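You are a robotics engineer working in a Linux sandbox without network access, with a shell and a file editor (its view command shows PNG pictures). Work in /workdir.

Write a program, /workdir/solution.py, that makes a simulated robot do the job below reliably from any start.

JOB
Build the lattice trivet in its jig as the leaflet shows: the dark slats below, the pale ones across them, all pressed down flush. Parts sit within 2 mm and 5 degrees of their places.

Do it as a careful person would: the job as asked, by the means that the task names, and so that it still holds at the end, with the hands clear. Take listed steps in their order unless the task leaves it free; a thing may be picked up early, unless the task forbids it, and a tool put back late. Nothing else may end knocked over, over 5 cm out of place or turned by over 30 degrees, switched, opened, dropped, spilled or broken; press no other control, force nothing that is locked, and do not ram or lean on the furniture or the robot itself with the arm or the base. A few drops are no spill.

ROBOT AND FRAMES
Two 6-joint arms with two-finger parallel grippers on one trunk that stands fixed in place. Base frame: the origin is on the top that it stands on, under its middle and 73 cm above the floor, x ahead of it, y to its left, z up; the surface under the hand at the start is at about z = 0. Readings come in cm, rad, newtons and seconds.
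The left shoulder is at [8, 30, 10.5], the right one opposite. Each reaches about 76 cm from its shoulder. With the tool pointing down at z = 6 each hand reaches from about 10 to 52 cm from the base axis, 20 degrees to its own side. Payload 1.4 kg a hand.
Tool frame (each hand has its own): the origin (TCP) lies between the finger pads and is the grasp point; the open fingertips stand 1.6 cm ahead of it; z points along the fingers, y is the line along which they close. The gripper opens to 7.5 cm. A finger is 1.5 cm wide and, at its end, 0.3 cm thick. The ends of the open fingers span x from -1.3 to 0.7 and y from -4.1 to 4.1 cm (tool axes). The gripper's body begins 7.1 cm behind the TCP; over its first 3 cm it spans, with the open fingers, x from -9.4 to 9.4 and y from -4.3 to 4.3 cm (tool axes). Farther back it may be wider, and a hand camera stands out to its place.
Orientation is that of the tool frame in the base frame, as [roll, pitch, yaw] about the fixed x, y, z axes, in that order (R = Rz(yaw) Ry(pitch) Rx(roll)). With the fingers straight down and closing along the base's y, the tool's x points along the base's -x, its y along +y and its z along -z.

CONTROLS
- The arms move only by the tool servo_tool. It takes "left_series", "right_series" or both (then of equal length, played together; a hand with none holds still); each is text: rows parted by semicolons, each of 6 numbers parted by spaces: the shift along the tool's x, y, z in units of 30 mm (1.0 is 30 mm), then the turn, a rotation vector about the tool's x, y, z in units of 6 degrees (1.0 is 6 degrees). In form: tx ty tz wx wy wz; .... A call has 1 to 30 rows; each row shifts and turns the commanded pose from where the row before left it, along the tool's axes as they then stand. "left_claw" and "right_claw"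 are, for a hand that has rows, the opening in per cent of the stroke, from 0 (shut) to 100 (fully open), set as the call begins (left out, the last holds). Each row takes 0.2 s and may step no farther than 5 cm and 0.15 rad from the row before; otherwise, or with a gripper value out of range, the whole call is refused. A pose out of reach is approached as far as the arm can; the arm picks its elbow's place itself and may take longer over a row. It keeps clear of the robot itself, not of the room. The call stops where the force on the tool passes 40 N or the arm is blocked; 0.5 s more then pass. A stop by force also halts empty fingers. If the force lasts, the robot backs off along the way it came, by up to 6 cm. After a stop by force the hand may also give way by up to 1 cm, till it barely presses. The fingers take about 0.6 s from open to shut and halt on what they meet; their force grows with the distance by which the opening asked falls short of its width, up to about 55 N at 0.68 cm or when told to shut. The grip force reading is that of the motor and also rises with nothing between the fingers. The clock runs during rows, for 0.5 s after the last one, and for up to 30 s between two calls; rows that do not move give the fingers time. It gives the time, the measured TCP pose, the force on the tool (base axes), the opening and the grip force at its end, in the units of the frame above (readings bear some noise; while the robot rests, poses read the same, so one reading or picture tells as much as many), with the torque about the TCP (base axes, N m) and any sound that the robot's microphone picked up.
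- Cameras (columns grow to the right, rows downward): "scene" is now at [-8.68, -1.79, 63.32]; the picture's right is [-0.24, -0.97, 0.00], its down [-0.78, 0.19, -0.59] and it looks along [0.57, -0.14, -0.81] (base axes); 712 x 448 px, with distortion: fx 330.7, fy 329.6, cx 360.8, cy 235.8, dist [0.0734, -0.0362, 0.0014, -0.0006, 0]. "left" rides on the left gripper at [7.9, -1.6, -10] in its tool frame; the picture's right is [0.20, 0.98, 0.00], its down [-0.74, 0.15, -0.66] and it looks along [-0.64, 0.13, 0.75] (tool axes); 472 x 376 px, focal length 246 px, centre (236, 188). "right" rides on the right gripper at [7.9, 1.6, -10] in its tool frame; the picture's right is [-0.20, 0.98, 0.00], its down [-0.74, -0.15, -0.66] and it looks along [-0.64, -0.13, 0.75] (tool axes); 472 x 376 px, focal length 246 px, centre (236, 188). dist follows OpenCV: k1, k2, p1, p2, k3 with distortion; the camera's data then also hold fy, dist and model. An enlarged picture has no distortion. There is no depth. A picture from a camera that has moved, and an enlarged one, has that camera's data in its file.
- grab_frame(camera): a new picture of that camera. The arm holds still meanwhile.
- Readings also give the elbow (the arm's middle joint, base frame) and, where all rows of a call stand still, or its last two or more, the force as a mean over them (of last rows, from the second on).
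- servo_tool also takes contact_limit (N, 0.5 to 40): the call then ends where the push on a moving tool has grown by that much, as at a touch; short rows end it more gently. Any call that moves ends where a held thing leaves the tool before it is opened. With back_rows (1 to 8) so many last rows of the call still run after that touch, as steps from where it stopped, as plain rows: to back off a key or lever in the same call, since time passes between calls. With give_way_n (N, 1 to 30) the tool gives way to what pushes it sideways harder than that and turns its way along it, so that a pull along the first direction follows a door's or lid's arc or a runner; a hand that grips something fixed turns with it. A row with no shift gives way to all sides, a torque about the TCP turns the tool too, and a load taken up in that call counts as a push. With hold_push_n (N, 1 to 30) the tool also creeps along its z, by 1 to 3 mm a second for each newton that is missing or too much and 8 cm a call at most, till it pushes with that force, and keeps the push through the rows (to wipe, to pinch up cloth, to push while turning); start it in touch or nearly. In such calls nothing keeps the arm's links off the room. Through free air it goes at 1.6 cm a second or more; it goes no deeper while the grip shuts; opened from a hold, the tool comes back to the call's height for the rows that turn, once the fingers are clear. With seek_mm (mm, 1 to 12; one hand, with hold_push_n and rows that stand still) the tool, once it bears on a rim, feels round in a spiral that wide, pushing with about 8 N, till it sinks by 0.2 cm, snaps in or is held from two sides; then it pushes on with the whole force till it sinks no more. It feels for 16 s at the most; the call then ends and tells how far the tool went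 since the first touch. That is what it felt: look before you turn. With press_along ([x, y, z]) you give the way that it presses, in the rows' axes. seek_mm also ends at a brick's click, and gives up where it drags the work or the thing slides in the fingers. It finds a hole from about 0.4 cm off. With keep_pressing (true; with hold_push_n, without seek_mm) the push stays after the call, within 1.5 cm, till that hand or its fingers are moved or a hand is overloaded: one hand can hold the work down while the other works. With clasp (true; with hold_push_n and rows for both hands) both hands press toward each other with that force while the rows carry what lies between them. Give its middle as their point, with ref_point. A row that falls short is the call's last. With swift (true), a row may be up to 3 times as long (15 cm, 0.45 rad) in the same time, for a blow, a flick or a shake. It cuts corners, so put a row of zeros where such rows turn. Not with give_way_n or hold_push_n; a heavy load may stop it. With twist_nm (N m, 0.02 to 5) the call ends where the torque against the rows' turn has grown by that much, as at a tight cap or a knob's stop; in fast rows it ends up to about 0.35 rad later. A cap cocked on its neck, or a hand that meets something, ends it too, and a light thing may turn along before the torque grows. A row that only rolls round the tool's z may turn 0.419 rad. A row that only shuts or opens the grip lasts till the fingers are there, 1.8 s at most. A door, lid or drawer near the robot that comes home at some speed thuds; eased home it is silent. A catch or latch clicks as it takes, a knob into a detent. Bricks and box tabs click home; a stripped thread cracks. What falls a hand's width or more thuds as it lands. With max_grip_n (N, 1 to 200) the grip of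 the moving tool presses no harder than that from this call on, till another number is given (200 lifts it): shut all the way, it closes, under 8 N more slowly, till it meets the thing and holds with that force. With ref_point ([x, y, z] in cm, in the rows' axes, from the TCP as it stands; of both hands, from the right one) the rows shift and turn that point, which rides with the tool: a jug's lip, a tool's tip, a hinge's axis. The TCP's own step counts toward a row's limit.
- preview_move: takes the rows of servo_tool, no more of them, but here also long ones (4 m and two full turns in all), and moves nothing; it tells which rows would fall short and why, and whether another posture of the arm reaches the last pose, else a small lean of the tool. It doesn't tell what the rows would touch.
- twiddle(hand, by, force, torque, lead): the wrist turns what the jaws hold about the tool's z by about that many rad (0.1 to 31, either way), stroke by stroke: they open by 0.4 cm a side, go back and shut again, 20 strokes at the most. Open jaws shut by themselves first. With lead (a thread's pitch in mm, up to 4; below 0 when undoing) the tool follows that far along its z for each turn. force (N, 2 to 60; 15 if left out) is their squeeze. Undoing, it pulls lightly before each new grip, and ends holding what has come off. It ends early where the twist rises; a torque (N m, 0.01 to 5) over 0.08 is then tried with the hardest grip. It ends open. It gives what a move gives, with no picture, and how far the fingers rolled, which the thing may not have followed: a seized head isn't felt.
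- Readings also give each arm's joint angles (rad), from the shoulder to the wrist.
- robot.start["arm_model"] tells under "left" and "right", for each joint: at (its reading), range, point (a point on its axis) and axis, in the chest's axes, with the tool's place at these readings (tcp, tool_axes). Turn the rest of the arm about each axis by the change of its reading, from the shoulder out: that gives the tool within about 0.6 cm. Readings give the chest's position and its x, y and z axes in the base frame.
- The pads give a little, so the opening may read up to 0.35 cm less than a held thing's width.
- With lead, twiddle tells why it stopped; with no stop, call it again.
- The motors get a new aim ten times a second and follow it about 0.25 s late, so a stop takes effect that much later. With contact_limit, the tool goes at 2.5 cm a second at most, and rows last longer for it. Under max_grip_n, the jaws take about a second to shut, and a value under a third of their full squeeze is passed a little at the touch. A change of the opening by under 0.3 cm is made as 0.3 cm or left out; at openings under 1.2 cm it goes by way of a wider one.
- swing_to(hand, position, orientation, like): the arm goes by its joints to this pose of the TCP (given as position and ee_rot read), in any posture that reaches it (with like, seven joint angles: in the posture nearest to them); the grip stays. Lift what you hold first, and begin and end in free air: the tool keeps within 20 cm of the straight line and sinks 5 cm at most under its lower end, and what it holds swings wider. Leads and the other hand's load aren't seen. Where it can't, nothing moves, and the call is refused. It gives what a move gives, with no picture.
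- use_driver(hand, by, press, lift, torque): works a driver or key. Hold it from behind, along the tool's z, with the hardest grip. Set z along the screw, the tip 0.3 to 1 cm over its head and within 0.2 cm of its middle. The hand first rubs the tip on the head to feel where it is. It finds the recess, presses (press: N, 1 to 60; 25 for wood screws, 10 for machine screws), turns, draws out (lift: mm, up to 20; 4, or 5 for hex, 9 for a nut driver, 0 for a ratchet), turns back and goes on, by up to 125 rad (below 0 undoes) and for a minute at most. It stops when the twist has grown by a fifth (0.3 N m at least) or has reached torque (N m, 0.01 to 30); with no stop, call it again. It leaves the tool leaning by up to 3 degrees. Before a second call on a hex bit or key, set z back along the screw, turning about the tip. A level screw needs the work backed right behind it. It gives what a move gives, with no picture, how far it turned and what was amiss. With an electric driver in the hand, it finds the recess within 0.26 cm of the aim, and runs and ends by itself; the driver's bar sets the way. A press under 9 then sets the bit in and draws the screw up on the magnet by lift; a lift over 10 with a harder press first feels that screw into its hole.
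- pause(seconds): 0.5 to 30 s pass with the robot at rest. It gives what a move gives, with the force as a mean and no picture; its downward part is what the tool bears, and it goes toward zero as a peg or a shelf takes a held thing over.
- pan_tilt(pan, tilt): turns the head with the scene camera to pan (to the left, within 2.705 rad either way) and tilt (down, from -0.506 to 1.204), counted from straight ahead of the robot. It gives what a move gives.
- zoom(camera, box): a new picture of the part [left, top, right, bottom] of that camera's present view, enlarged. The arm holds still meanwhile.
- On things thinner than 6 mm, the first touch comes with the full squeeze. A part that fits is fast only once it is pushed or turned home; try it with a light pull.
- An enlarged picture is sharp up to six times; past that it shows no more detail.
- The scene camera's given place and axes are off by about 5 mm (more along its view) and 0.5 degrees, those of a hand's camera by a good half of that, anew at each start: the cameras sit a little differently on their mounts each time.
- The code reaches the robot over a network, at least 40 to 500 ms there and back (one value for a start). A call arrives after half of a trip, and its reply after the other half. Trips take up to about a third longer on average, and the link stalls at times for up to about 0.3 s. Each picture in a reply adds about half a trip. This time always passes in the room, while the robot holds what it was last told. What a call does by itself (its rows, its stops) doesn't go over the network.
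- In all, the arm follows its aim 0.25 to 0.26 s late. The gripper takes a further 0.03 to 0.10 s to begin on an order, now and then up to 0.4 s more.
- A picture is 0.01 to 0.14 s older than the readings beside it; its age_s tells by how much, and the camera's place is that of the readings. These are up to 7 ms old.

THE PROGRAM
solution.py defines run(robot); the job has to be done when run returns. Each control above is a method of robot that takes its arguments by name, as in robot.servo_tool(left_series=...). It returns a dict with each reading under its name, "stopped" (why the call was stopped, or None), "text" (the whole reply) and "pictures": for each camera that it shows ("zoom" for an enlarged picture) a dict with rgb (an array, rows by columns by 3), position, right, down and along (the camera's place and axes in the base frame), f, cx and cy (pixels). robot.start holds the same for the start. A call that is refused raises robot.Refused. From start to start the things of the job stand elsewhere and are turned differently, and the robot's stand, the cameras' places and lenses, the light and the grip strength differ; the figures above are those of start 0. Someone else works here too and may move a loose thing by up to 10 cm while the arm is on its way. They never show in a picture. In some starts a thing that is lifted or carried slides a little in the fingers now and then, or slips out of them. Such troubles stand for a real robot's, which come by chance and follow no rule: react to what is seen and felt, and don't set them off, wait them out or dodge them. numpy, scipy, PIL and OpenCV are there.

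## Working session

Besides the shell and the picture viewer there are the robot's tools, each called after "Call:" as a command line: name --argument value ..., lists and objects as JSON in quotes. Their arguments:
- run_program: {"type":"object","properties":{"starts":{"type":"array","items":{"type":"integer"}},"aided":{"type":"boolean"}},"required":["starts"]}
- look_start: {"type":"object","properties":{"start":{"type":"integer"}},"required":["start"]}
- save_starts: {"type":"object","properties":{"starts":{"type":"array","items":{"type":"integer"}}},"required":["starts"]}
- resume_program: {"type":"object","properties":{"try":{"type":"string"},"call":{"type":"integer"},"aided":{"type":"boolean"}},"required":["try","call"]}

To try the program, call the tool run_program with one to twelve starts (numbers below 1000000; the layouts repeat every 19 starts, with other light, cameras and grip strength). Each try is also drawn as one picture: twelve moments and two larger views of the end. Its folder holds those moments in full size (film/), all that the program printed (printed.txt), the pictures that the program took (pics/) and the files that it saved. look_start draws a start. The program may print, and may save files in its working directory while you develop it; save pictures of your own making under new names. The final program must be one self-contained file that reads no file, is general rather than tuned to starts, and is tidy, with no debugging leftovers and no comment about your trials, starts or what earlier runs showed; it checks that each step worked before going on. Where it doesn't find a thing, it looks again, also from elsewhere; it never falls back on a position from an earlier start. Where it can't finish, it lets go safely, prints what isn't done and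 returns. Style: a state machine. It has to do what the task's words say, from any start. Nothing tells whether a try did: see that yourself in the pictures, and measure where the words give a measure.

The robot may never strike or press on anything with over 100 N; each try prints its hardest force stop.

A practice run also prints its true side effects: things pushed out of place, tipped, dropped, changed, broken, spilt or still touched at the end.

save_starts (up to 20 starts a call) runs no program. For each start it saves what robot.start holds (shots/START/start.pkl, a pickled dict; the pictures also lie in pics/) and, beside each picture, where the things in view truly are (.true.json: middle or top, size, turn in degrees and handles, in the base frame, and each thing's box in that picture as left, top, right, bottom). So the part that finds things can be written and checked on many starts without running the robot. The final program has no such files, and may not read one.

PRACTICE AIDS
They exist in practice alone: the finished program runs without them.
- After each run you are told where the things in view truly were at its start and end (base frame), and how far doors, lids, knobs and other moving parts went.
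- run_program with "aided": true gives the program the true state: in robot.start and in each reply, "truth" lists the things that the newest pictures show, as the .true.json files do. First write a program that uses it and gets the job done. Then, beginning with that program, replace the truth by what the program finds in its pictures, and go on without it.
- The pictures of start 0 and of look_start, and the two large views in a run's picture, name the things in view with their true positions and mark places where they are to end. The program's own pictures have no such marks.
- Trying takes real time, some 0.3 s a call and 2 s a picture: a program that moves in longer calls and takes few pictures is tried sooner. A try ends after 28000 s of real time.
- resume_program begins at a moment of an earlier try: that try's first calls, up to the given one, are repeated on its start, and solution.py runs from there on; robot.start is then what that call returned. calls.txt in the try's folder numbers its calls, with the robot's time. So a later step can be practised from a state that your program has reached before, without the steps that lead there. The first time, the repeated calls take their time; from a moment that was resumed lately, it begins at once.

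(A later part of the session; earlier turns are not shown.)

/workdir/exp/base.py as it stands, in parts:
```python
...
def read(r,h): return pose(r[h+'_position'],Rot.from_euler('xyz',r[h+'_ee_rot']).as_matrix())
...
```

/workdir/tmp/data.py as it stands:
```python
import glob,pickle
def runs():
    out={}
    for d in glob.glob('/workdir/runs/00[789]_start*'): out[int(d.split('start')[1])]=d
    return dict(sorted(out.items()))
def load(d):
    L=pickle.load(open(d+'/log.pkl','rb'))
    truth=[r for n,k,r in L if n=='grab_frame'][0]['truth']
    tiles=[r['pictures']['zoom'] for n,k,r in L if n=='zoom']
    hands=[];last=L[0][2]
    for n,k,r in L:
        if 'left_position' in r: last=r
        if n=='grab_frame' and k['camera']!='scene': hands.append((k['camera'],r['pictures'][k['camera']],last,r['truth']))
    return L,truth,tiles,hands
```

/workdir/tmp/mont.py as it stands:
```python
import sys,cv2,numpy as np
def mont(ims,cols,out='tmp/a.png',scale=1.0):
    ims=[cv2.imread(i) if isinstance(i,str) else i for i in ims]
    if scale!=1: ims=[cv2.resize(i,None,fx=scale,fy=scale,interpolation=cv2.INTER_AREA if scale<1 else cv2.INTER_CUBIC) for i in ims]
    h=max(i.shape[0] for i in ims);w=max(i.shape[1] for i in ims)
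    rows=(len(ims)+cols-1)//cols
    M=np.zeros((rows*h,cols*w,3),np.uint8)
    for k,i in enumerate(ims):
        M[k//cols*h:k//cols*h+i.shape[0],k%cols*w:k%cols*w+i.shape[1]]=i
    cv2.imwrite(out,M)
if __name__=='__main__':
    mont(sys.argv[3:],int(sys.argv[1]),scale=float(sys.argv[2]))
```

View /workdir/tmp/a.png

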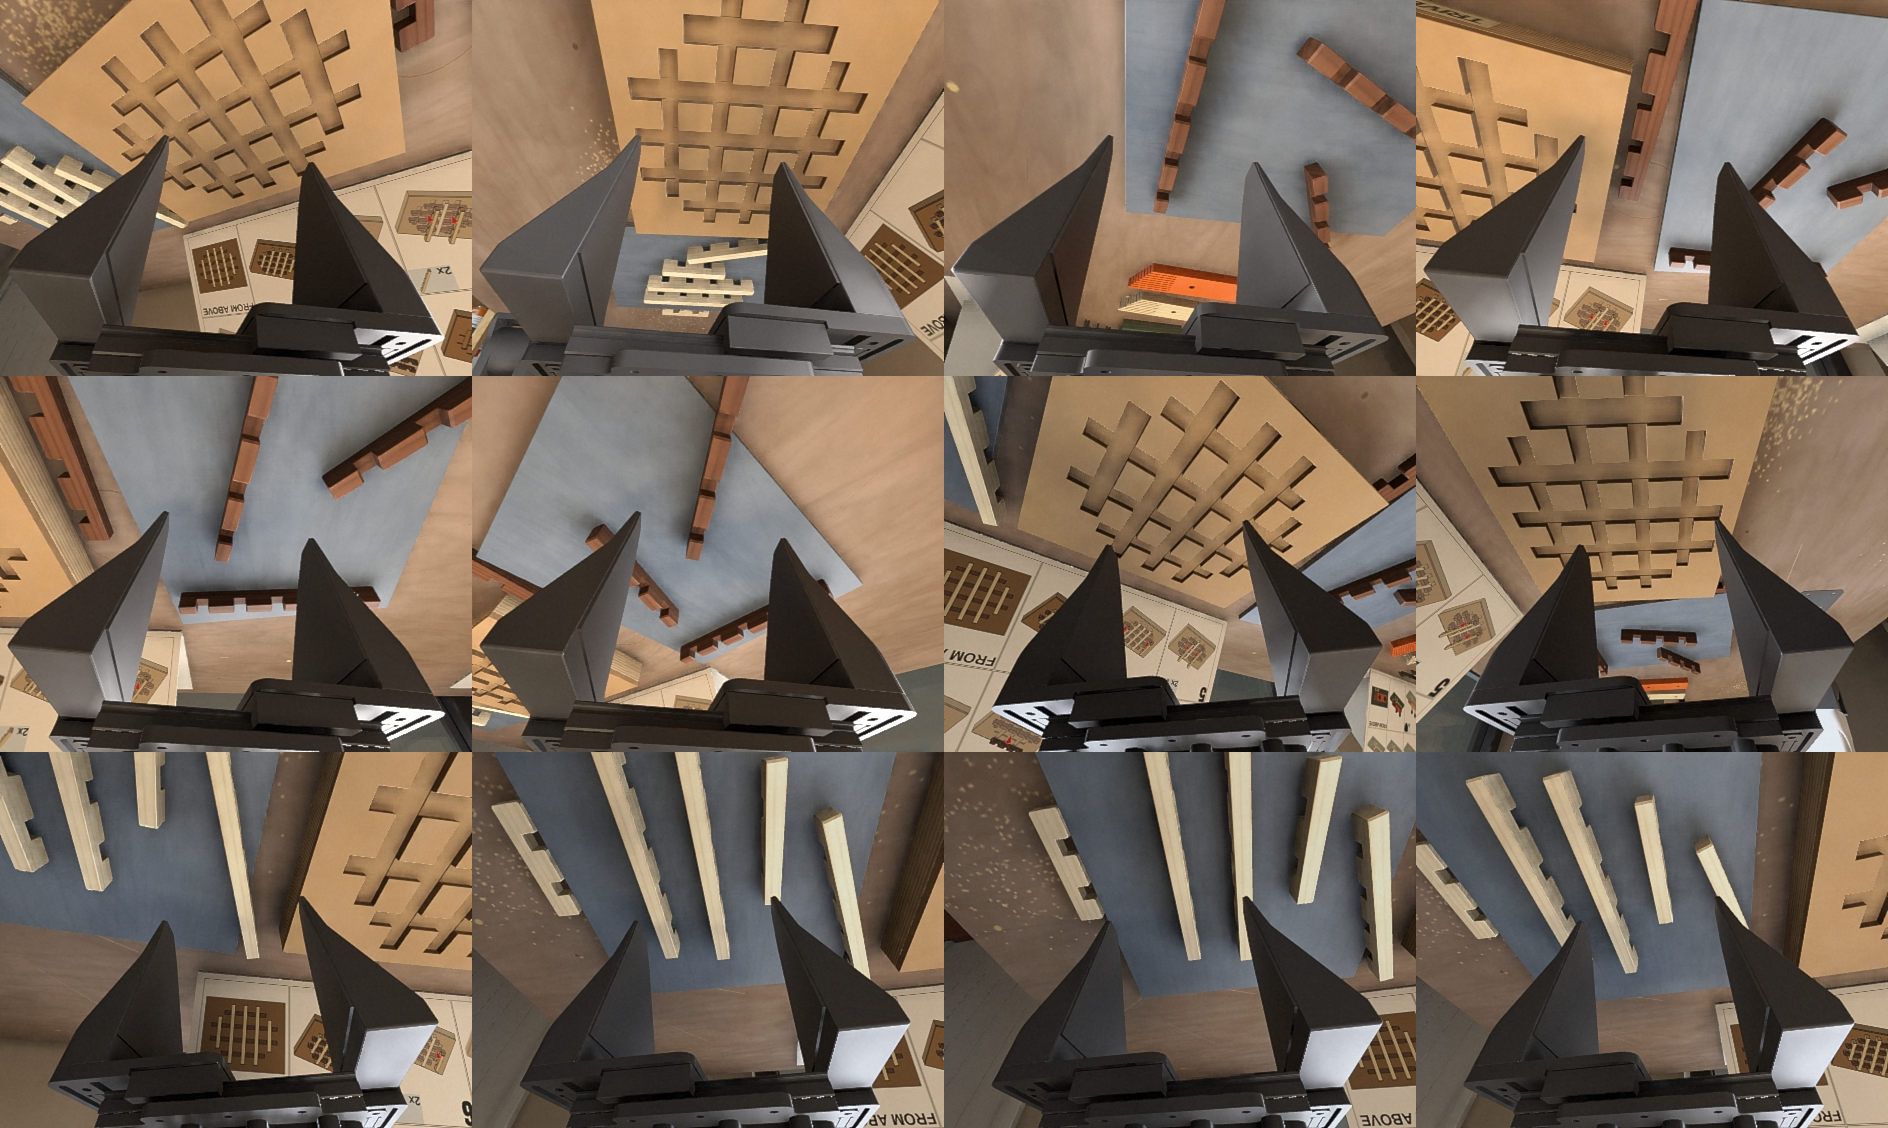

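```bash
cd /workdir; cat > tmp/t3.py <<'E'
for f in ('base','kin','vis'): exec(open(f'exp/{f}.py').read())
import sys; sys.path.insert(0,'tmp'); from mont import mont; from data import *
R=runs()
ims=[]
for s,idx in ((20,(3,7,9)),(26,(2,8,11)),(33,(0,3,10))):
    L,truth,tiles,hands=load(R[s])
    for i in idx[:2] if s!=26 else idx[1:]:
        p=hands[i][1]
        F=np.log(cv2.GaussianBlur(p['rgb'].astype(np.float32),(0,0),.8)+4)
        a=F[...,0]-F[...,1];b=F[...,1]-F[...,2]
        cm=lambda x,lo,hi:cv2.applyColorMap(np.clip((x-lo)/(hi-lo)*255,0,255).astype(np.uint8),cv2.COLORMAP_TURBO)
        ims+=[p['rgb'][...,::-1],cm(a,-.1,.6),cm(b,-.1,.6),cm(a-.6*b,-.15,.35)]
mont(ims,4,scale=.85)
E
python3 tmp/t3.py
```

```text
(no output)
```

View /workdir/tmp/a.png

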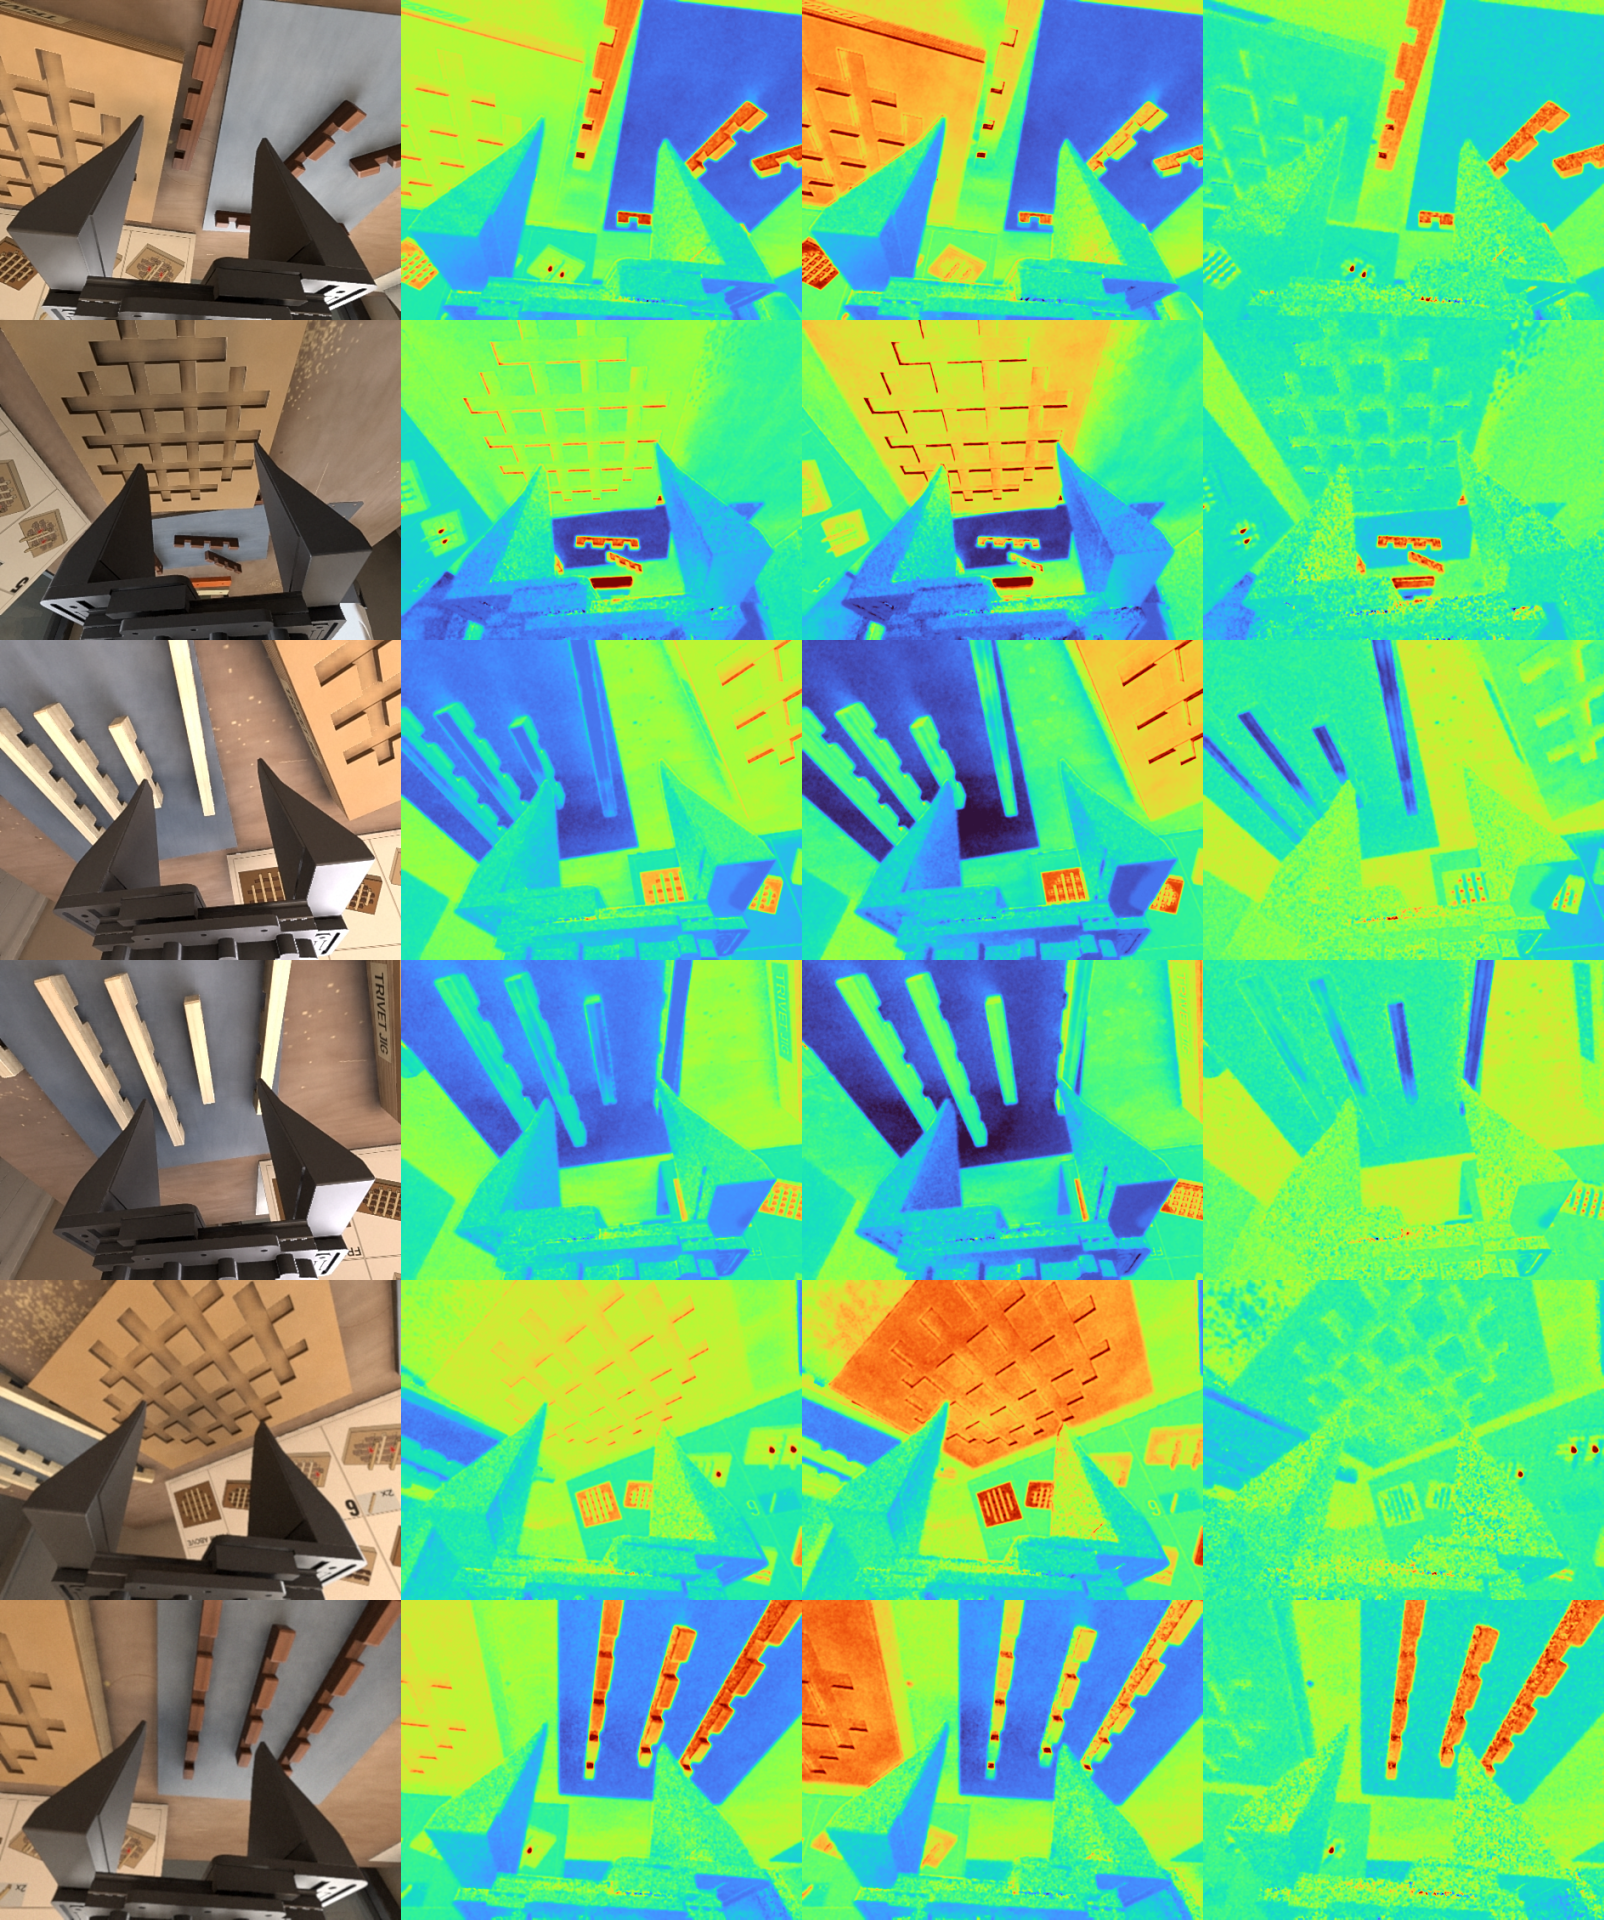

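```bash
mkdir -p /workdir/src && cd /workdir && cat > src/10_geometry.py <<'E'
"""Builds the lattice trivet in its jig.

Lengths are in cm, angles in rad and poses are 4 x 4 matrices. The head camera
finds the jig and the slats, each arm is calibrated against the jig with its
hand camera, and a state machine (class Job) then sets one slat after another.
"""
import itertools
from collections import namedtuple

import cv2
import numpy as np
from scipy.optimize import least_squares
from scipy.spatial.transform import Rotation

# ------------------------------------------------------------------ geometry

EX, EY, EZ = np.eye(3)
DEG = np.pi / 180


def rot(axis, angle):
    """Rotation matrix about the axis 'x', 'y' or 'z'."""
    c, s = np.cos(angle), np.sin(angle)
    i, j = {'x': (1, 2), 'y': (2, 0), 'z': (0, 1)}[axis]
    R = np.eye(3)
    R[i, i], R[i, j], R[j, i], R[j, j] = c, -s, s, c
    return R


def pose(position=(0, 0, 0), R=None):
    T = np.eye(4)
    T[:3, 3] = position
    if R is not None:
        T[:3, :3] = R
    return T


def turn(axis, angle):
    return pose(R=rot(axis, angle))


def inv(T):
    return pose(-T[:3, :3].T @ T[:3, 3], T[:3, :3].T)


def apply(T, points):
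    return np.asarray(points) @ T[:3, :3].T + T[:3, 3]


def from_vector(d):
    """Pose from a shift and a rotation vector."""
    return pose(d[:3], cv2.Rodrigues(np.array(d[3:], float))[0])


def to_vector(T):
    return np.r_[T[:3, 3], Rotation.from_matrix(T[:3, :3]).as_rotvec()]


def unit(v):
    return v / np.maximum(np.linalg.norm(v, axis=-1, keepdims=True), 1e-9)


def heading(T):
    return np.arctan2(T[1, 0], T[0, 0])


def levelled(T, z):
    return pose([T[0, 3], T[1, 3], z], rot('z', heading(T)))


def box_distance(points, boxes):
    """Signed distance of each point from the nearest of the boxes (low, high corner)."""
    q = np.maximum(boxes[:, 0] - points[:, None], points[:, None] - boxes[:, 1])
    return (np.linalg.norm(np.maximum(q, 0), axis=2) + np.minimum(q.max(2), 0)).min(1)


def crosses(starts, ends, boxes):
    """Whether each segment passes through one of the boxes."""
    way = (ends - starts)[:, None] + 1e-9
    a, b = (boxes[:, 0] - starts[:, None]) / way, (boxes[:, 1] - starts[:, None]) / way
    enter, leave = np.minimum(a, b).max(2), np.maximum(a, b).min(2)
    return ((enter < leave) & (leave > 0) & (enter < 1)).any(1)


# -------------------------------------------------------------------- models

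class Shape:
    """A rigid thing: points on its edges, to find it, and boxes that fill it.

    An edge is given by its ends, the normals of its two faces and its bevel.
    """

    def __init__(self, look, edges, boxes, spacing=0.4):
        rows = []
        for p, q, face_a, face_b, bevel in edges:
            p, q = np.array(p, float), np.array(q, float)
            length = np.linalg.norm(q - p)
            count = max(1, round((length - 0.3) / spacing))
            for t in 0.15 + (np.arange(count) + 0.5) / count * (length - 0.3):
                rows.append(np.r_[p + t * unit(q - p), unit(q - p), face_a, face_b, bevel])
        self.look, self.edges, self.boxes = look, np.array(rows), np.array(boxes, float)


THICK, HIGH, NOTCH, PITCH = 1.2, 2.2, 1.3, 4.0
JIG_TOP, GROOVE_DEPTH, BOARD_TOP = 3.9, 0.5, 0.9


class Slat(Shape):
    """A kind of slat. Its x runs along it; its z points up in the finished trivet."""

    def __init__(self, name, look, length, notches):
        self.name, self.length = name, length
        self.notches = (np.arange(notches) - (notches - 1) / 2) * PITCH
        up = 1 if look == 'dark' else -1
        cuts = np.r_[-length / 2, (self.notches[:, None] + [-NOTCH / 2, NOTCH / 2]).ravel(), length / 2]
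        profile = [(cuts[0], -1)]
        for i in range(len(cuts) - 1):
            profile += [(cuts[i], 1 - i % 2), (cuts[i + 1], 1 - i % 2)]
        profile = np.array([(x, 0, z * up * HIGH / 2) for x, z in profile + [(cuts[-1], -1)]])
        ahead = np.roll(profile, -1, 0)
        normals = up * np.cross(unit(ahead - profile), EY)
        edges = []
        for p, q, normal, before in zip(profile, ahead, normals, np.roll(normals, 1, 0)):
            for side in (-EY, EY):
                edges.append((p + side * THICK / 2, q + side * THICK / 2, normal, side, 0.08))
            if p[2]:
                edges.append((p - EY * THICK / 2, p + EY * THICK / 2, normal, before, 0.15))
        spans = [(cuts[0], cuts[-1], -up)] + [(a, b, up) for a, b in cuts.reshape(-1, 2)]
        boxes = [[(a, -THICK / 2, min(0, z * HIGH / 2)), (b, THICK / 2, max(0, z * HIGH / 2))] for a, b, z in spans]
        super().__init__(look, edges, boxes)


LONG_DARK = Slat('long dark slat', 'dark', 21.0, 5)
SHORT_DARK = Slat('short dark slat', 'dark', 13.5, 3)
LONG_PALE = Slat('long pale slat', 'pale', 17.5, 4)
SHORT_PALE = Slat('short pale slat', 'pale', 9.5, 2)

Slot = namedtuple('Slot', 'step kind pose')
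SEAT = HIGH / 2 - GROOVE_DEPTH
SLOTS = ([Slot(step, kind, pose([0, v, SEAT]))
          for step, kind, v in ((1, LONG_DARK, -2), (1, LONG_DARK, 2), (2, SHORT_DARK, -6), (2, SHORT_DARK, 6))]
         + [Slot(step, kind, pose([u, 0, SEAT], rot('z', np.pi / 2)))
            for step, kind, u in ((3, LONG_PALE, 0), (4, LONG_PALE, -4), (4, LONG_PALE, 4),
                                  (5, SHORT_PALE, -8), (5, SHORT_PALE, 8))])


def rim(x, y, half_x, half_y, outward=1):
    """The four upper edges of a block (outward = 1) or of a pocket (-1)."""
    corners = np.array([(x + i * half_x, y + j * half_y, 0) for i, j in ((1, -1), (1, 1), (-1, 1), (-1, -1))])
    return [(p, q, EZ, outward * np.cross(unit(q - p), EZ), 0) for p, q in zip(corners, np.roll(corners, -1, 0))]


def make_jig():
    """The jig; its origin is the middle of its top and its x runs along the dark slats."""
    grooves = np.array([(0, s.pose[1, 3], s.kind.length / 2 + 0.05, 0.65) if s.kind.look == 'dark'
                        else (s.pose[0, 3], 0, 0.8, s.kind.length / 2 + 0.25) for s in SLOTS])
    edges = rim(0, 0, 13, 10.5) + [e for groove in grooves for e in rim(*groove, outward=-1)]
    jig = Shape('jig', edges, [[(-13, -10.5, -JIG_TOP), (13, 10.5, 0)]], spacing=0.5)
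    near = (abs(jig.edges[:, None, :2] - grooves[:, :2]) < grooves[:, 2:] + 0.15).all(2)
    jig.edges = jig.edges[near.sum(1) < 2]
    return jig


JIG = make_jig()
BOARD = Shape('board', rim(0, 0, 12.5, 15.5), [[(-12.5, -15.5, -BOARD_TOP), (12.5, 15.5, 0)]], spacing=0.8)

Thing = namedtuple('Thing', 'shape pose')


E
cat > src/20_vision.py <<'E'
# -------------------------------------------------------------------- vision

Fit = namedtuple('Fit', 'pose quality count')
Outline = namedtuple('Outline', 'points pixels inward cues weights')


def colour_cues(rgb):
    """Brightness, redness and blueness: their differences do not depend on the exposure."""
    logs = np.log(np.maximum(rgb, 0) + 6)
    return logs @ np.float32([[0.2, 3, -1], [0.8, -4.8, 0], [0, 1.8, 1]])


class View:
    """A picture with its camera's pose, in which things are fitted by their edges."""

    def __init__(self, picture, camera):
        self.rgb = picture['rgb'].astype(np.float32)
        self.focal = picture['f']
        self.centre = np.array([picture['cx'], picture['cy']]) - 0.5
        self.camera = camera
        self.hidden = np.zeros(self.rgb.shape[:2], np.uint8)
        self.blurs, self.fields = {}, {}

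    def project(self, points, T=np.eye(4)):
        X = apply(inv(self.camera) @ T, points)
        return X[..., :2] / np.maximum(X[..., 2:], 0.5) * self.focal + self.centre

    def on_plane(self, pixels, z):
        rays = np.c_[(pixels - self.centre) / self.focal, np.ones(len(pixels))] @ self.camera[:3, :3].T
        return self.camera[:3, 3] + rays * ((z - self.camera[2, 3]) / rays[:, 2:])

    def shows(self, pixels):
        size = np.array(self.hidden.shape[::-1])
        ij = np.clip(pixels, 0, size - 1).astype(int)
        return ((pixels > 3) & (pixels < size - 4)).all(-1) & (self.hidden[ij[..., 1], ij[..., 0]] == 0)

    def blurred(self, sigma):
        if sigma not in self.blurs:
            self.blurs[sigma] = cv2.GaussianBlur(self.rgb, (0, 0), sigma)
        return self.blurs[sigma]

    def field(self, sigma):
        """Smoothed directions in which the three colour cues rise."""
        if sigma not in self.fields:
            cues = colour_cues(self.blurred(1.3))
            gx, gy = (cv2.Sobel(cues, cv2.CV_32F, *d, scale=1 / 8) for d in ((1, 0), (0, 1)))
            power = gx * gx + gy * gy
            gain = np.sqrt(power) / (power + np.float32([0.03, 0.07, 0.03]) ** 2)
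            gain[self.hidden > 0] = 0
            self.fields[sigma] = [cv2.GaussianBlur(g * gain, (0, 0), sigma) for g in (gx, gy)]
        return self.fields[sigma]

    def outline(self, shape, T, others=()):
        """The visible edge points of a thing, and how the colour should change across each."""
        point, along, face_a, face_b, bevel = np.split(shape.edges, [3, 6, 9, 12], 1)
        eye = apply(inv(T), self.camera[:3, 3])
        ray = unit(eye - point)
        front_a, front_b = (ray * face_a).sum(1) > 0, (ray * face_b).sum(1) > 0
        crease = front_a & front_b
        up_a, up_b = face_a @ T[2, :3], face_b @ T[2, :3]
        first = np.where(crease, up_a >= up_b, front_a)[:, None]
        face, other = np.where(first, face_a, face_b), np.where(first, face_b, face_a)
        across = unit(np.cross(along, ray))
        lean = abs((across * face).sum(1)) - abs((across * other).sum(1))
        share = np.where(crease, 0.5 * (shape.look != 'pale'), lean < 0)[:, None]
        point = point - bevel * (share * face + (1 - share) * other)
        pixels = self.project(point, T)
        keep = (front_a | front_b) & self.shows(pixels)
        inner = shape.boxes + [[0.1], [-0.1]]
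        keep &= ~crosses(point, eye, inner)
        for thing in others:
            M = inv(thing.pose) @ T
            keep &= ~crosses(apply(M, point + 0.3 * ray), apply(M, eye), thing.shape.boxes + [[-0.1], [0.1]])
        point, pixels, face, other, along, ray = (a[keep] for a in (point, pixels, face, other, along, ray))
        tangent = unit(self.project(point + 0.01 * along, T) - pixels)
        inward = np.c_[-tangent[:, 1], tangent[:, 0]]
        inward *= np.sign((inward * (self.project(point - 0.01 * other, T) - pixels)).sum(1))[:, None]
        top = face @ T[2, :3] > 0.7
        free = ~crease[keep] & ~crosses(point, point - 30 * ray, inner)
        cues, weights = np.zeros((len(point), 3), np.float32), np.ones(len(point))
        if shape.look == 'dark':
            cues[free, 1], cues[top & ~free, 0] = 1, 1
            weights[~free] = 0.4
        elif shape.look == 'pale':
            cues[top, 0] = 1
            weights[~top] = 0.5
        else:
            cues[:] = {'jig': (1, 0, 0), 'leaflet': (1, 0, 0), 'board': (0, 0, 1), 'finger': (-1, 0, 0)}[shape.look]
        return Outline(point, pixels, inward, cues, weights)

    def edges_near(self, line, radius):
        """For each outline point, the offset of the likeliest edge in the picture and its merit."""
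        sigma = 0.7 if radius < 5 else 1.4
        step, span = 0.7 * sigma, 4
        count = int(2.5 * radius / step) + span
        offsets = np.arange(-count, count + 1) * step
        xy = (line.pixels[:, None] + offsets[:, None] * line.inward[:, None]).astype(np.float32)
        rgb = cv2.remap(self.blurred(sigma), xy, None, cv2.INTER_CUBIC, borderMode=cv2.BORDER_REPLICATE)
        cues = colour_cues(rgb)
        change = cues[:, 2 * span:] - cues[:, :-2 * span]
        contrast = np.where(line.cues.any(1)[:, None], (change * line.cues[:, None]).sum(2), abs(change).max(2))
        contrast = np.maximum(contrast, 0) ** 2
        slope = np.linalg.norm(rgb[:, 2:] - rgb[:, :-2], axis=2)[:, span - 2:2 - span]
        a, b, c = slope[:, :-2], slope[:, 1:-1], slope[:, 2:]
        merit = ((b >= a) & (b > c)) * contrast / (contrast + 0.12 ** 2) * b / (b + 5)
        found = offsets[span:-span] + step * 0.5 * (a - c) / np.minimum(a - 2 * b + c, -1e-6)
        best = np.arange(len(rgb)), (merit * np.exp(-0.5 * (found / radius) ** 2)).argmax(1)
        return found[best] * (merit[best] > 0), merit[best]

    def jacobian(self, line, T):
        """How far the outline points move across their edges with a small motion of the thing."""
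        M = inv(self.camera) @ T
        X = apply(M, line.points)
        g = np.c_[line.inward, -(line.inward * X[:, :2]).sum(1) / X[:, 2]] * self.focal / X[:, 2:] @ M[:3, :3]
        return np.c_[g, np.cross(line.points, g)]

    def search(self, shape, guesses, shifts, others=(), sigma=2.5, keep=3):
        """The best few of the guessed poses, each tried with all the shifts (base frame)."""
        gx, gy = self.field(sigma)
        found = []
        for T in guesses:
            line = self.outline(shape, T, others)
            use = line.cues.any(1)
            if use.sum() < 10:
                continue
            pixels = self.project(apply(T, line.points[use]) + shifts[:, None]).astype(np.float32)
            nx, ny = line.inward[use].T.astype(np.float32)[..., None] * line.cues[use] * line.weights[use, None]
            score = sum((cv2.remap(g, pixels, None, cv2.INTER_NEAREST) * n).sum((1, 2)) for g, n in ((gx, nx), (gy, ny)))
            for _ in range(keep):
                k = score.argmax()
                found.append((score[k] / np.sqrt(use.sum()), pose(shifts[k]) @ T))
                score[np.linalg.norm(shifts - shifts[k], axis=1) < 0.8] = -np.inf
        return [T for _, T in sorted(found, key=lambda f: -f[0])[:keep]]

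    def refine(self, shape, T, spread, others=(), radii=(6, 4, 3, 2, 1.5, 1), prior=None):
        """Fits a thing's pose; spread tells how far it may lie from the prior, in its own axes."""
        prior = T if prior is None else prior
        stiffness = np.diag(1 / np.square(spread))
        for radius in radii:
            line = self.outline(shape, T, others)
            if len(line.points) < 10:
                return Fit(T, 0, 0)
            offsets, merit = self.edges_near(line, radius)
            J, pull, d = self.jacobian(line, T), to_vector(inv(T) @ prior), np.zeros(6)
            for _ in range(5):
                w = line.weights * merit / (1 + (2 * (offsets - J @ d) / radius) ** 2) ** 2
                d = np.linalg.solve(J.T @ (J * w[:, None]) + stiffness, J.T @ (w * offsets) + stiffness @ pull)
            T = T @ from_vector(d)
        match = merit * np.exp(-0.5 * (offsets - J @ d) ** 2)
        return Fit(T, np.average(match, weights=line.weights), line.weights.sum())

    def across_view(self, reach, step):
        """A grid of shifts at right angles to the line of sight."""
        return grid(self.camera[:3, 0], reach, self.camera[:3, 1], reach, step)


def grid(axis_a, reach_a, axis_b, reach_b, step):
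    a, b = np.meshgrid(*(np.arange(-(r // step), r // step + 1) * step for r in (reach_a, reach_b)))
    return a.reshape(-1, 1) * axis_a + b.reshape(-1, 1) * axis_b


def best_fit(fits):
    return max(fits, key=lambda fit: fit.quality * np.sqrt(fit.count), default=Fit(None, 0, 0))


def camera_pose(picture):
    U, _, V = np.linalg.svd(np.c_[picture['right'], picture['down'], picture['along']])
    return pose(picture['position'], U @ V)


E
cat > tmp/dev.py <<'E'
import glob,sys,pickle,time
sys.path.insert(0,'/workdir/tmp')
for _f in sorted(glob.glob('/workdir/src/[0-8]*.py')): exec(compile(open(_f).read(),_f,'exec'))
from mont import mont
import data
np.set_printoptions(precision=2,suppress=True,linewidth=200)
KIND={'long walnut slat':LONG_DARK,'short walnut slat':SHORT_DARK,'long maple slat':LONG_PALE,'short maple slat':SHORT_PALE}
def draw(view,things,scale=2,im=None,occl=True):
    if im is None: im=cv2.resize(np.clip(view.rgb,0,255).astype(np.uint8)[...,::-1],None,fx=scale,fy=scale,interpolation=cv2.INTER_CUBIC)
    for t in things:
        l=view.outline(t.shape,t.pose,[o for o in things if o is not t] if occl else [])
        for p,c in zip(l.pixels,l.cues):
            col=(0,255,0) if c[1] else (255,0,0) if c[0] else (0,255,255) if c[2] else (255,0,255)
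            cv2.circle(im,tuple(np.round(((p+.5)*scale-.5)*16).astype(int)),14,col,-1,cv2.LINE_AA,4)
    return im
def vd(A,B):
    d=to_vector(inv(A)@B); d[3:]/=DEG; return d
E
cat > tmp/t4.py <<'E'
exec(open('/workdir/tmp/dev.py').read())
R=data.runs(); ims=[]
for s,d in R.items():
    L,truth,tiles,hands=data.load(d)
    t=truth[0];J=pose(t['centre'][:2]+[3.9],rot('z',t['yaw']*DEG))
    out=[]
    for side in ('left','right'):
        for h,p,r,tr in [x for x in hands if x[0]==side][:2]:
            v=View(p,camera_pose(p)); t0=time.time()
            v.hidden[200:]=1
            C=v.search(JIG,[J@turn('z',a*DEG) for a in (-3,0,3)],v.across_view(3.6,.25))
            fs=[v.refine(JIG,T,[2,2,2,.1,.1,.1],radii=(8,6,4,3,2,1.5,1,1)) for T in C]
            f=best_fit(fs)
            out.append('%.2f/%d(%.2f) %.1f %.1f'%(f.quality,f.count,min(x.quality for x in fs),np.linalg.norm(vd(J,f.pose)[:3]),np.linalg.norm(vd(J,f.pose)[3:])))
            if f.quality<.5: ims.append(draw(v,[Thing(JIG,f.pose)],1))
    print(s,' | '.join(out),'%.2f'%(time.time()-t0))
if ims: mont(ims[:12],4)
E
python3 tmp/t4.py
```

```text
19 0.68/528(0.68) 0.9 1.4 | 0.73/453(0.73) 0.9 1.6 | 0.75/501(0.75) 0.5 1.6 | 0.70/408(0.70) 0.6 1.8 0.14
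20 0.71/493(0.71) 0.6 1.9 | 0.70/395(0.70) 0.4 1.9 | 0.70/485(0.70) 1.3 3.0 | 0.67/419(0.67) 1.5 3.0 0.15
21 0.69/427(0.50) 0.8 5.0 | 0.72/405(0.43) 1.0 5.0 | 0.65/496(0.19) 3.0 6.0 | 0.65/460(0.65) 2.7 5.9 0.16
22 0.71/490(0.71) 0.9 2.5 | 0.70/431(0.70) 0.7 2.4 | 0.64/393(0.41) 1.5 5.3 | 0.64/357(0.37) 1.9 5.2 0.12
23 0.69/493(0.69) 0.2 1.9 | 0.70/398(0.43) 0.4 2.1 | 0.68/482(0.48) 1.4 3.3 | 0.67/420(0.67) 1.5 3.4 0.13
24 0.72/492(0.54) 0.7 4.4 | 0.74/473(0.74) 0.4 4.1 | 0.74/499(0.74) 0.4 1.2 | 0.72/442(0.72) 0.3 1.1 0.14
25 0.67/390(0.67) 0.6 2.1 | 0.66/422(0.66) 0.7 2.0 | 0.67/433(0.67) 0.4 1.7 | 0.69/440(0.69) 0.5 1.9 0.14
26 0.71/416(0.71) 0.7 1.6 | 0.70/421(0.45) 0.9 1.4 | 0.72/495(0.44) 0.5 2.8 | 0.70/459(0.47) 0.3 2.8 0.14
27 0.74/502(0.54) 0.8 3.5 | 0.72/435(0.72) 1.0 3.9 | 0.68/479(0.46) 1.4 5.9 | 0.67/424(0.19) 1.8 6.2 0.13
28 0.70/437(0.70) 0.4 2.1 | 0.69/396(0.69) 0.1 2.4 | 0.66/477(0.66) 1.6 3.3 | 0.62/411(0.62) 1.8 3.8 0.13
29 0.65/434(0.44) 0.1 3.5 | 0.66/400(0.40) 0.1 3.4 | 0.71/434(0.20) 2.2 6.2 | 0.72/382(0.56) 1.9 6.0 0.13
30 0.73/488(0.73) 0.9 2.4 | 0.73/438(0.72) 1.3 2.6 | 0.63/495(0.63) 0.5 2.0 | 0.63/435(0.63) 0.5 2.2 0.13
31 0.70/484(0.56) 1.5 6.0 | 0.69/477(0.44) 1.2 5.8 | 0.70/487(0.70) 0.9 2.5 | 0.69/485(0.69) 0.5 2.4 0.14
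32 0.71/443(0.71) 0.9 1.5 | 0.71/412(0.71) 0.6 1.5 | 0.67/470(0.26) 1.5 5.4 | 0.67/412(0.40) 1.2 4.9 0.13
33 0.66/496(0.66) 0.5 4.7 | 0.63/454(0.63) 0.6 5.1 | 0.63/469(0.63) 1.9 4.5 | 0.60/408(0.60) 2.0 4.6 0.13
34 0.68/393(0.68) 1.6 3.9 | 0.68/406(0.45) 1.6 3.7 | 0.67/501(0.67) 0.8 2.5 | 0.67/476(0.67) 0.9 2.3 0.14
35 0.71/444(0.71) 1.0 2.8 | 0.68/471(0.45) 1.1 3.0 | 0.71/455(0.71) 1.3 3.1 | 0.71/471(0.47) 1.2 3.3 0.15
36 0.68/445(0.51) 1.3 3.2 | 0.70/396(0.32) 1.5 2.9 | 0.74/492(0.74) 0.9 2.6 | 0.73/424(0.42) 0.9 2.4 0.14
37 0.67/407(0.44) 2.1 6.5 | 0.69/368(0.40) 2.4 6.6 | 0.70/506(0.70) 1.9 3.2 | 0.70/487(0.45) 2.2 3.5 0.16
```

```bash
cd /workdir; cat > tmp/t5.py <<'E'
exec(open('/workdir/tmp/dev.py').read())
R=data.runs()
L,truth,tiles,hands=data.load(R[24])
ims=[]
for side in ('left','right'):
    P=np.stack([x[1]['rgb'] for x in hands if x[0]==side]).astype(np.float32)
    im=np.clip((P[0]/255)**.7*255,0,255).astype(np.uint8)[100:,:,::-1]
    im=cv2.resize(im,None,fx=3.5,fy=3.5,interpolation=cv2.INTER_CUBIC)
    for x in range(0,472,50): cv2.putText(im,str(x),(int((x+.5)*3.5),12),0,.4,(0,255,255)); cv2.line(im,(int((x+.5)*3.5),0),(int((x+.5)*3.5),20),(0,255,255))
    for y in range(100,376,25): cv2.putText(im,str(y),(0,int((y-99.5)*3.5)),0,.4,(0,255,255)); cv2.line(im,(0,int((y-99.5)*3.5)),(30,int((y-99.5)*3.5)),(0,255,255))
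    ims.append(im)
mont(ims,1)
E
python3 tmp/t5.py
```

```text
(no output)
```

View /workdir/tmp/a.png

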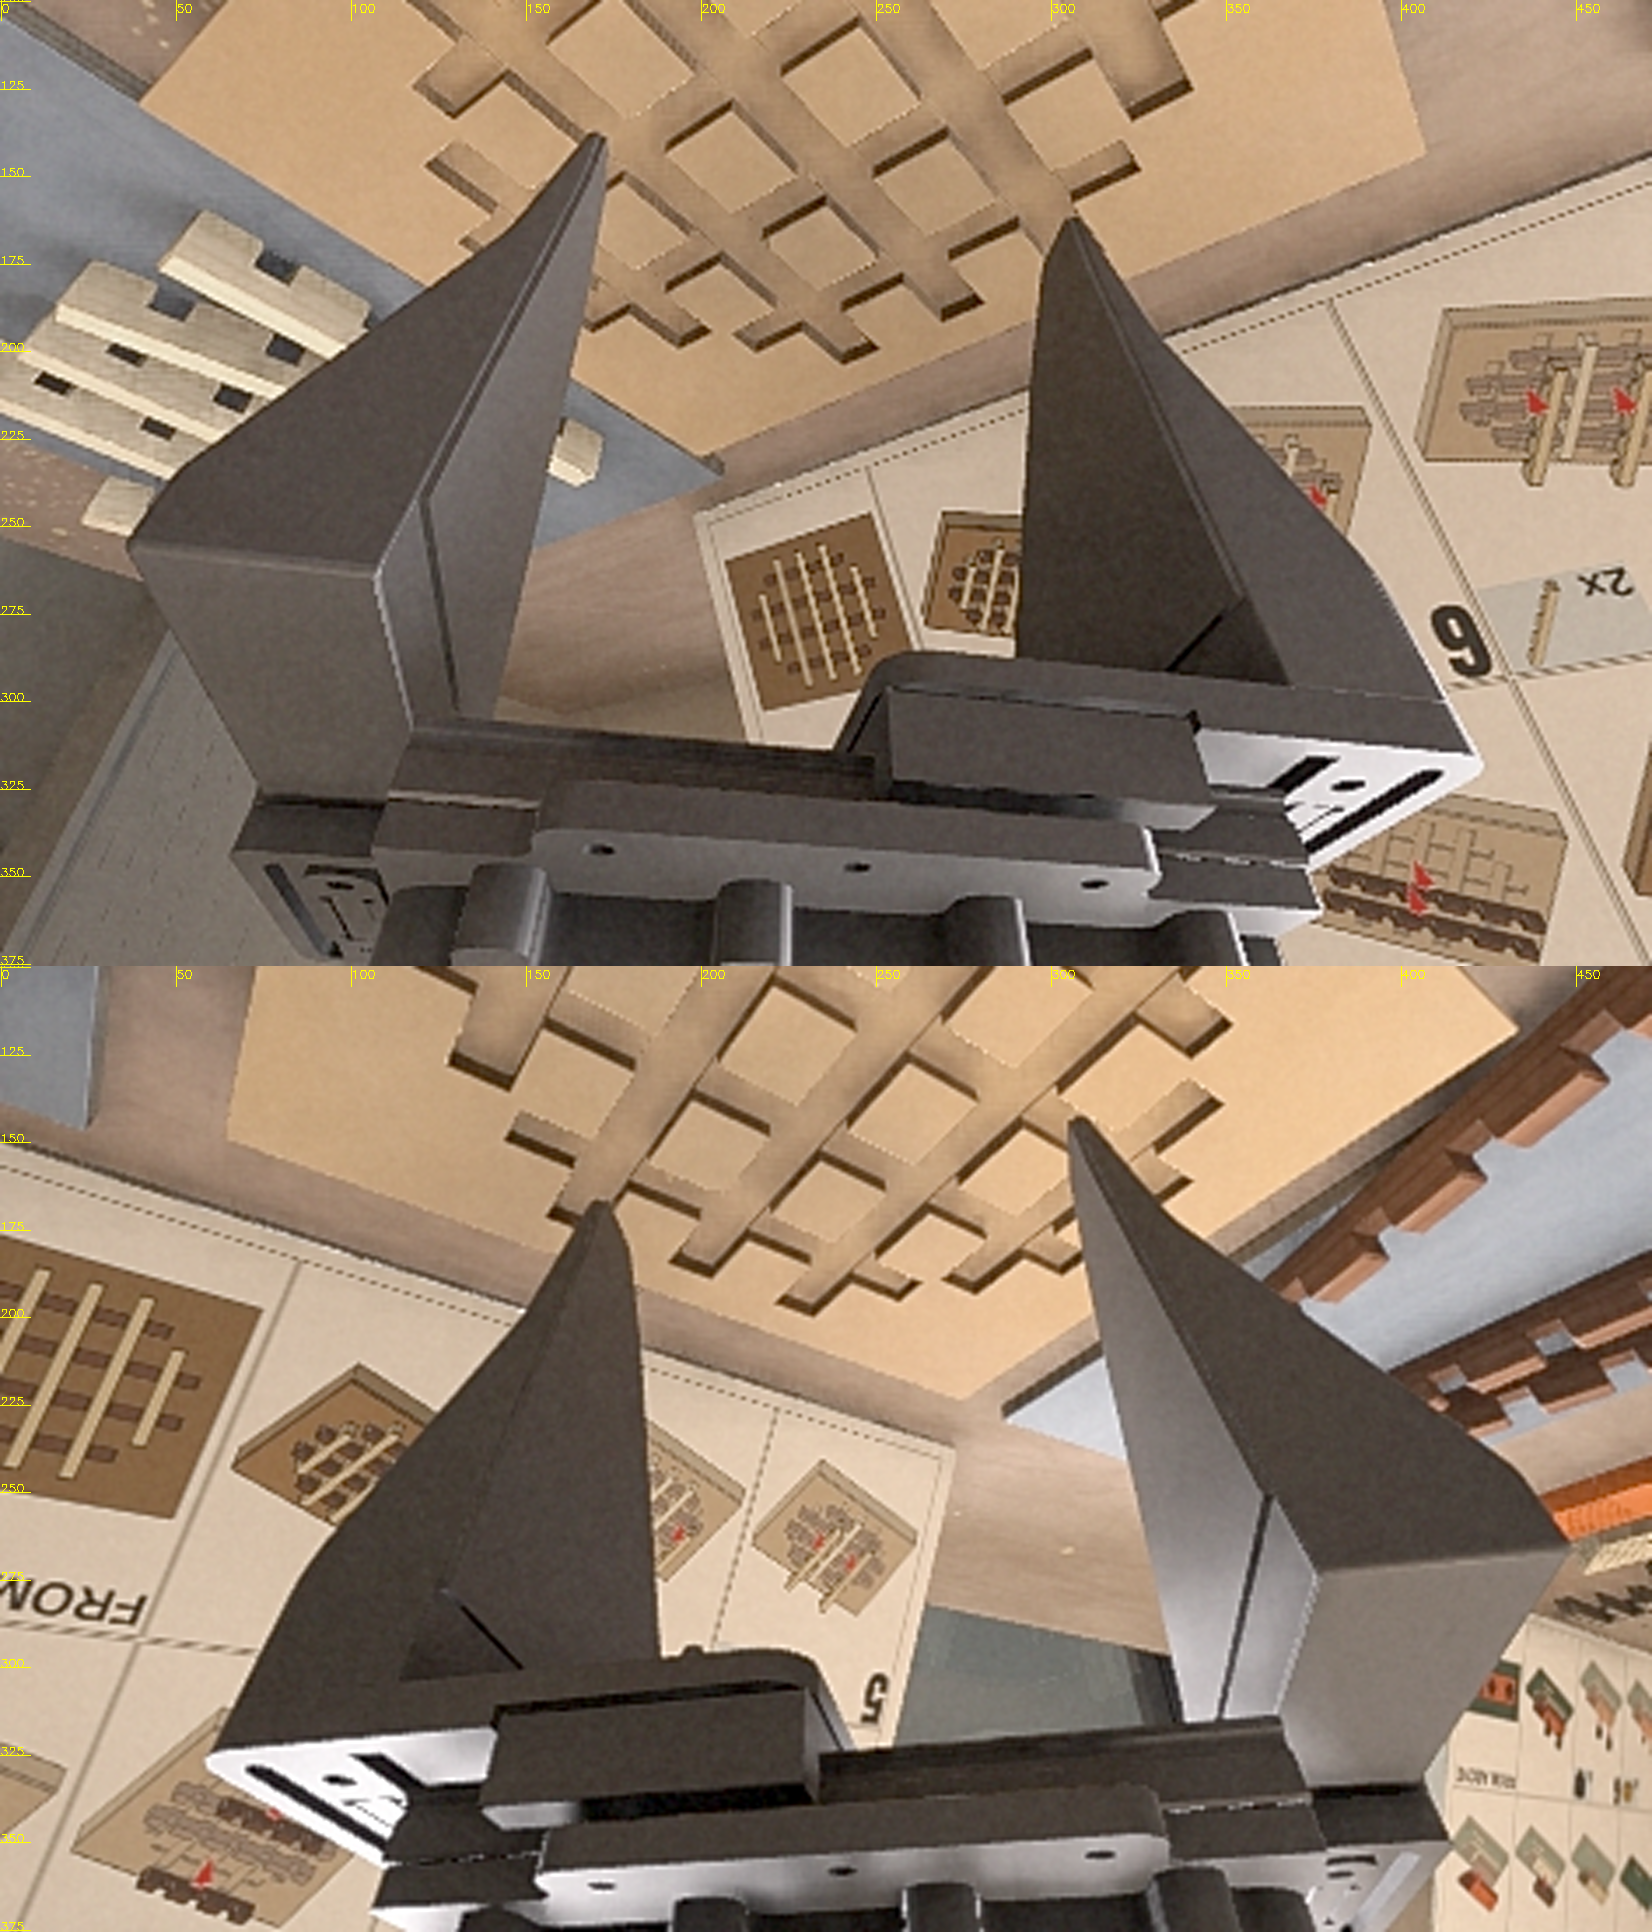

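```bash
cd /workdir; cat > tmp/t6.py <<'E'
exec(open('/workdir/tmp/dev.py').read())
R=data.runs()
def mount(s):
    a=unit(np.array([-.643,.134*s,.754]));r=unit(np.cross(a,[0,0,-1.]))
    if r[1]<0:r=-r
    return pose([7.89,-1.655*s,-9.885],np.c_[r,np.cross(a,r),a])
pc=lambda p:(np.array(p)/3.5-.5+[0,100])
# manual corners, left camera start 24: (finger y<0, finger y>0)
C={'tipA':((603,135),(1070,218)),'B':((607,180),(1044,265)),'C':((497,700),(1016,650)),'D':((590,135),(1078,220)),'E':((505,240),(1165,340)),'F':((178,470),(1372,570)),'G':((128,543),(1445,690))}
L,truth,tiles,hands=data.load(R[24]);p=hands[0][1];M=mount(1);v=View(p,M)
for k,(a,b) in C.items():
    f=lambda x:np.r_[v.project([x[0],-3.75-x[1],x[2]])-pc(a),v.project([x[0],3.75+x[1],x[2]])-pc(b)]
    r=least_squares(f,[0,0,0.]);print(k,r.x,r.fun)
V0=np.array([[.6,0,1.6],[-.75,0,1.5],[-3,0,-.8],[.6,.25,1.5],[.9,.55,-1.1],[1.7,1.9,-3.9]])
def shape(V):
    E=[]
    for s in (-1,1):
        W=V*[1,s,1]+[0,3.75*s,0];inner=-s*EY
        E+=[(W[0],W[1],inner,EZ,0),(W[1],W[2],inner,unit(EZ-EX),0),(W[3],W[4],EX,s*EY,0),(W[4],W[5],EX,s*EY,0)]
    return E
D=[]
for s,d in R.items():
    L,truth,tiles,hands=data.load(d)
    for h,sd in (('left',1),('right',-1)):
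        P=[x[1] for x in hands if x[0]==h]
        D.append((s,sd,dict(P[0],rgb=np.mean([q['rgb'] for q in P],0))))
pickle.dump(D,open('tmp/fing.pkl','wb'))
E
python3 tmp/t6.py
```

```text
tipA [ 1.31 -0.29  0.76] [ 0.01 -0.04 -0.01  0.04]
B [ 0.48 -0.36  0.77] [-0.24  1.39  0.25 -1.49]
C [-4.28 -0.02 -3.99] [  1.33 -13.66  -1.44  14.8 ]
D [ 1.2  -0.09  0.89] [ 0.05 -0.25 -0.05  0.27]
E [ 1.48  0.27 -2.02] [ 0.12 -0.76 -0.13  0.84]
F [ 0.18  2.73 -4.45] [ 0.71 -5.85 -0.86  7.05]
G [ 1.17  2.   -6.08] [-0.07  0.69  0.09 -0.84]
```

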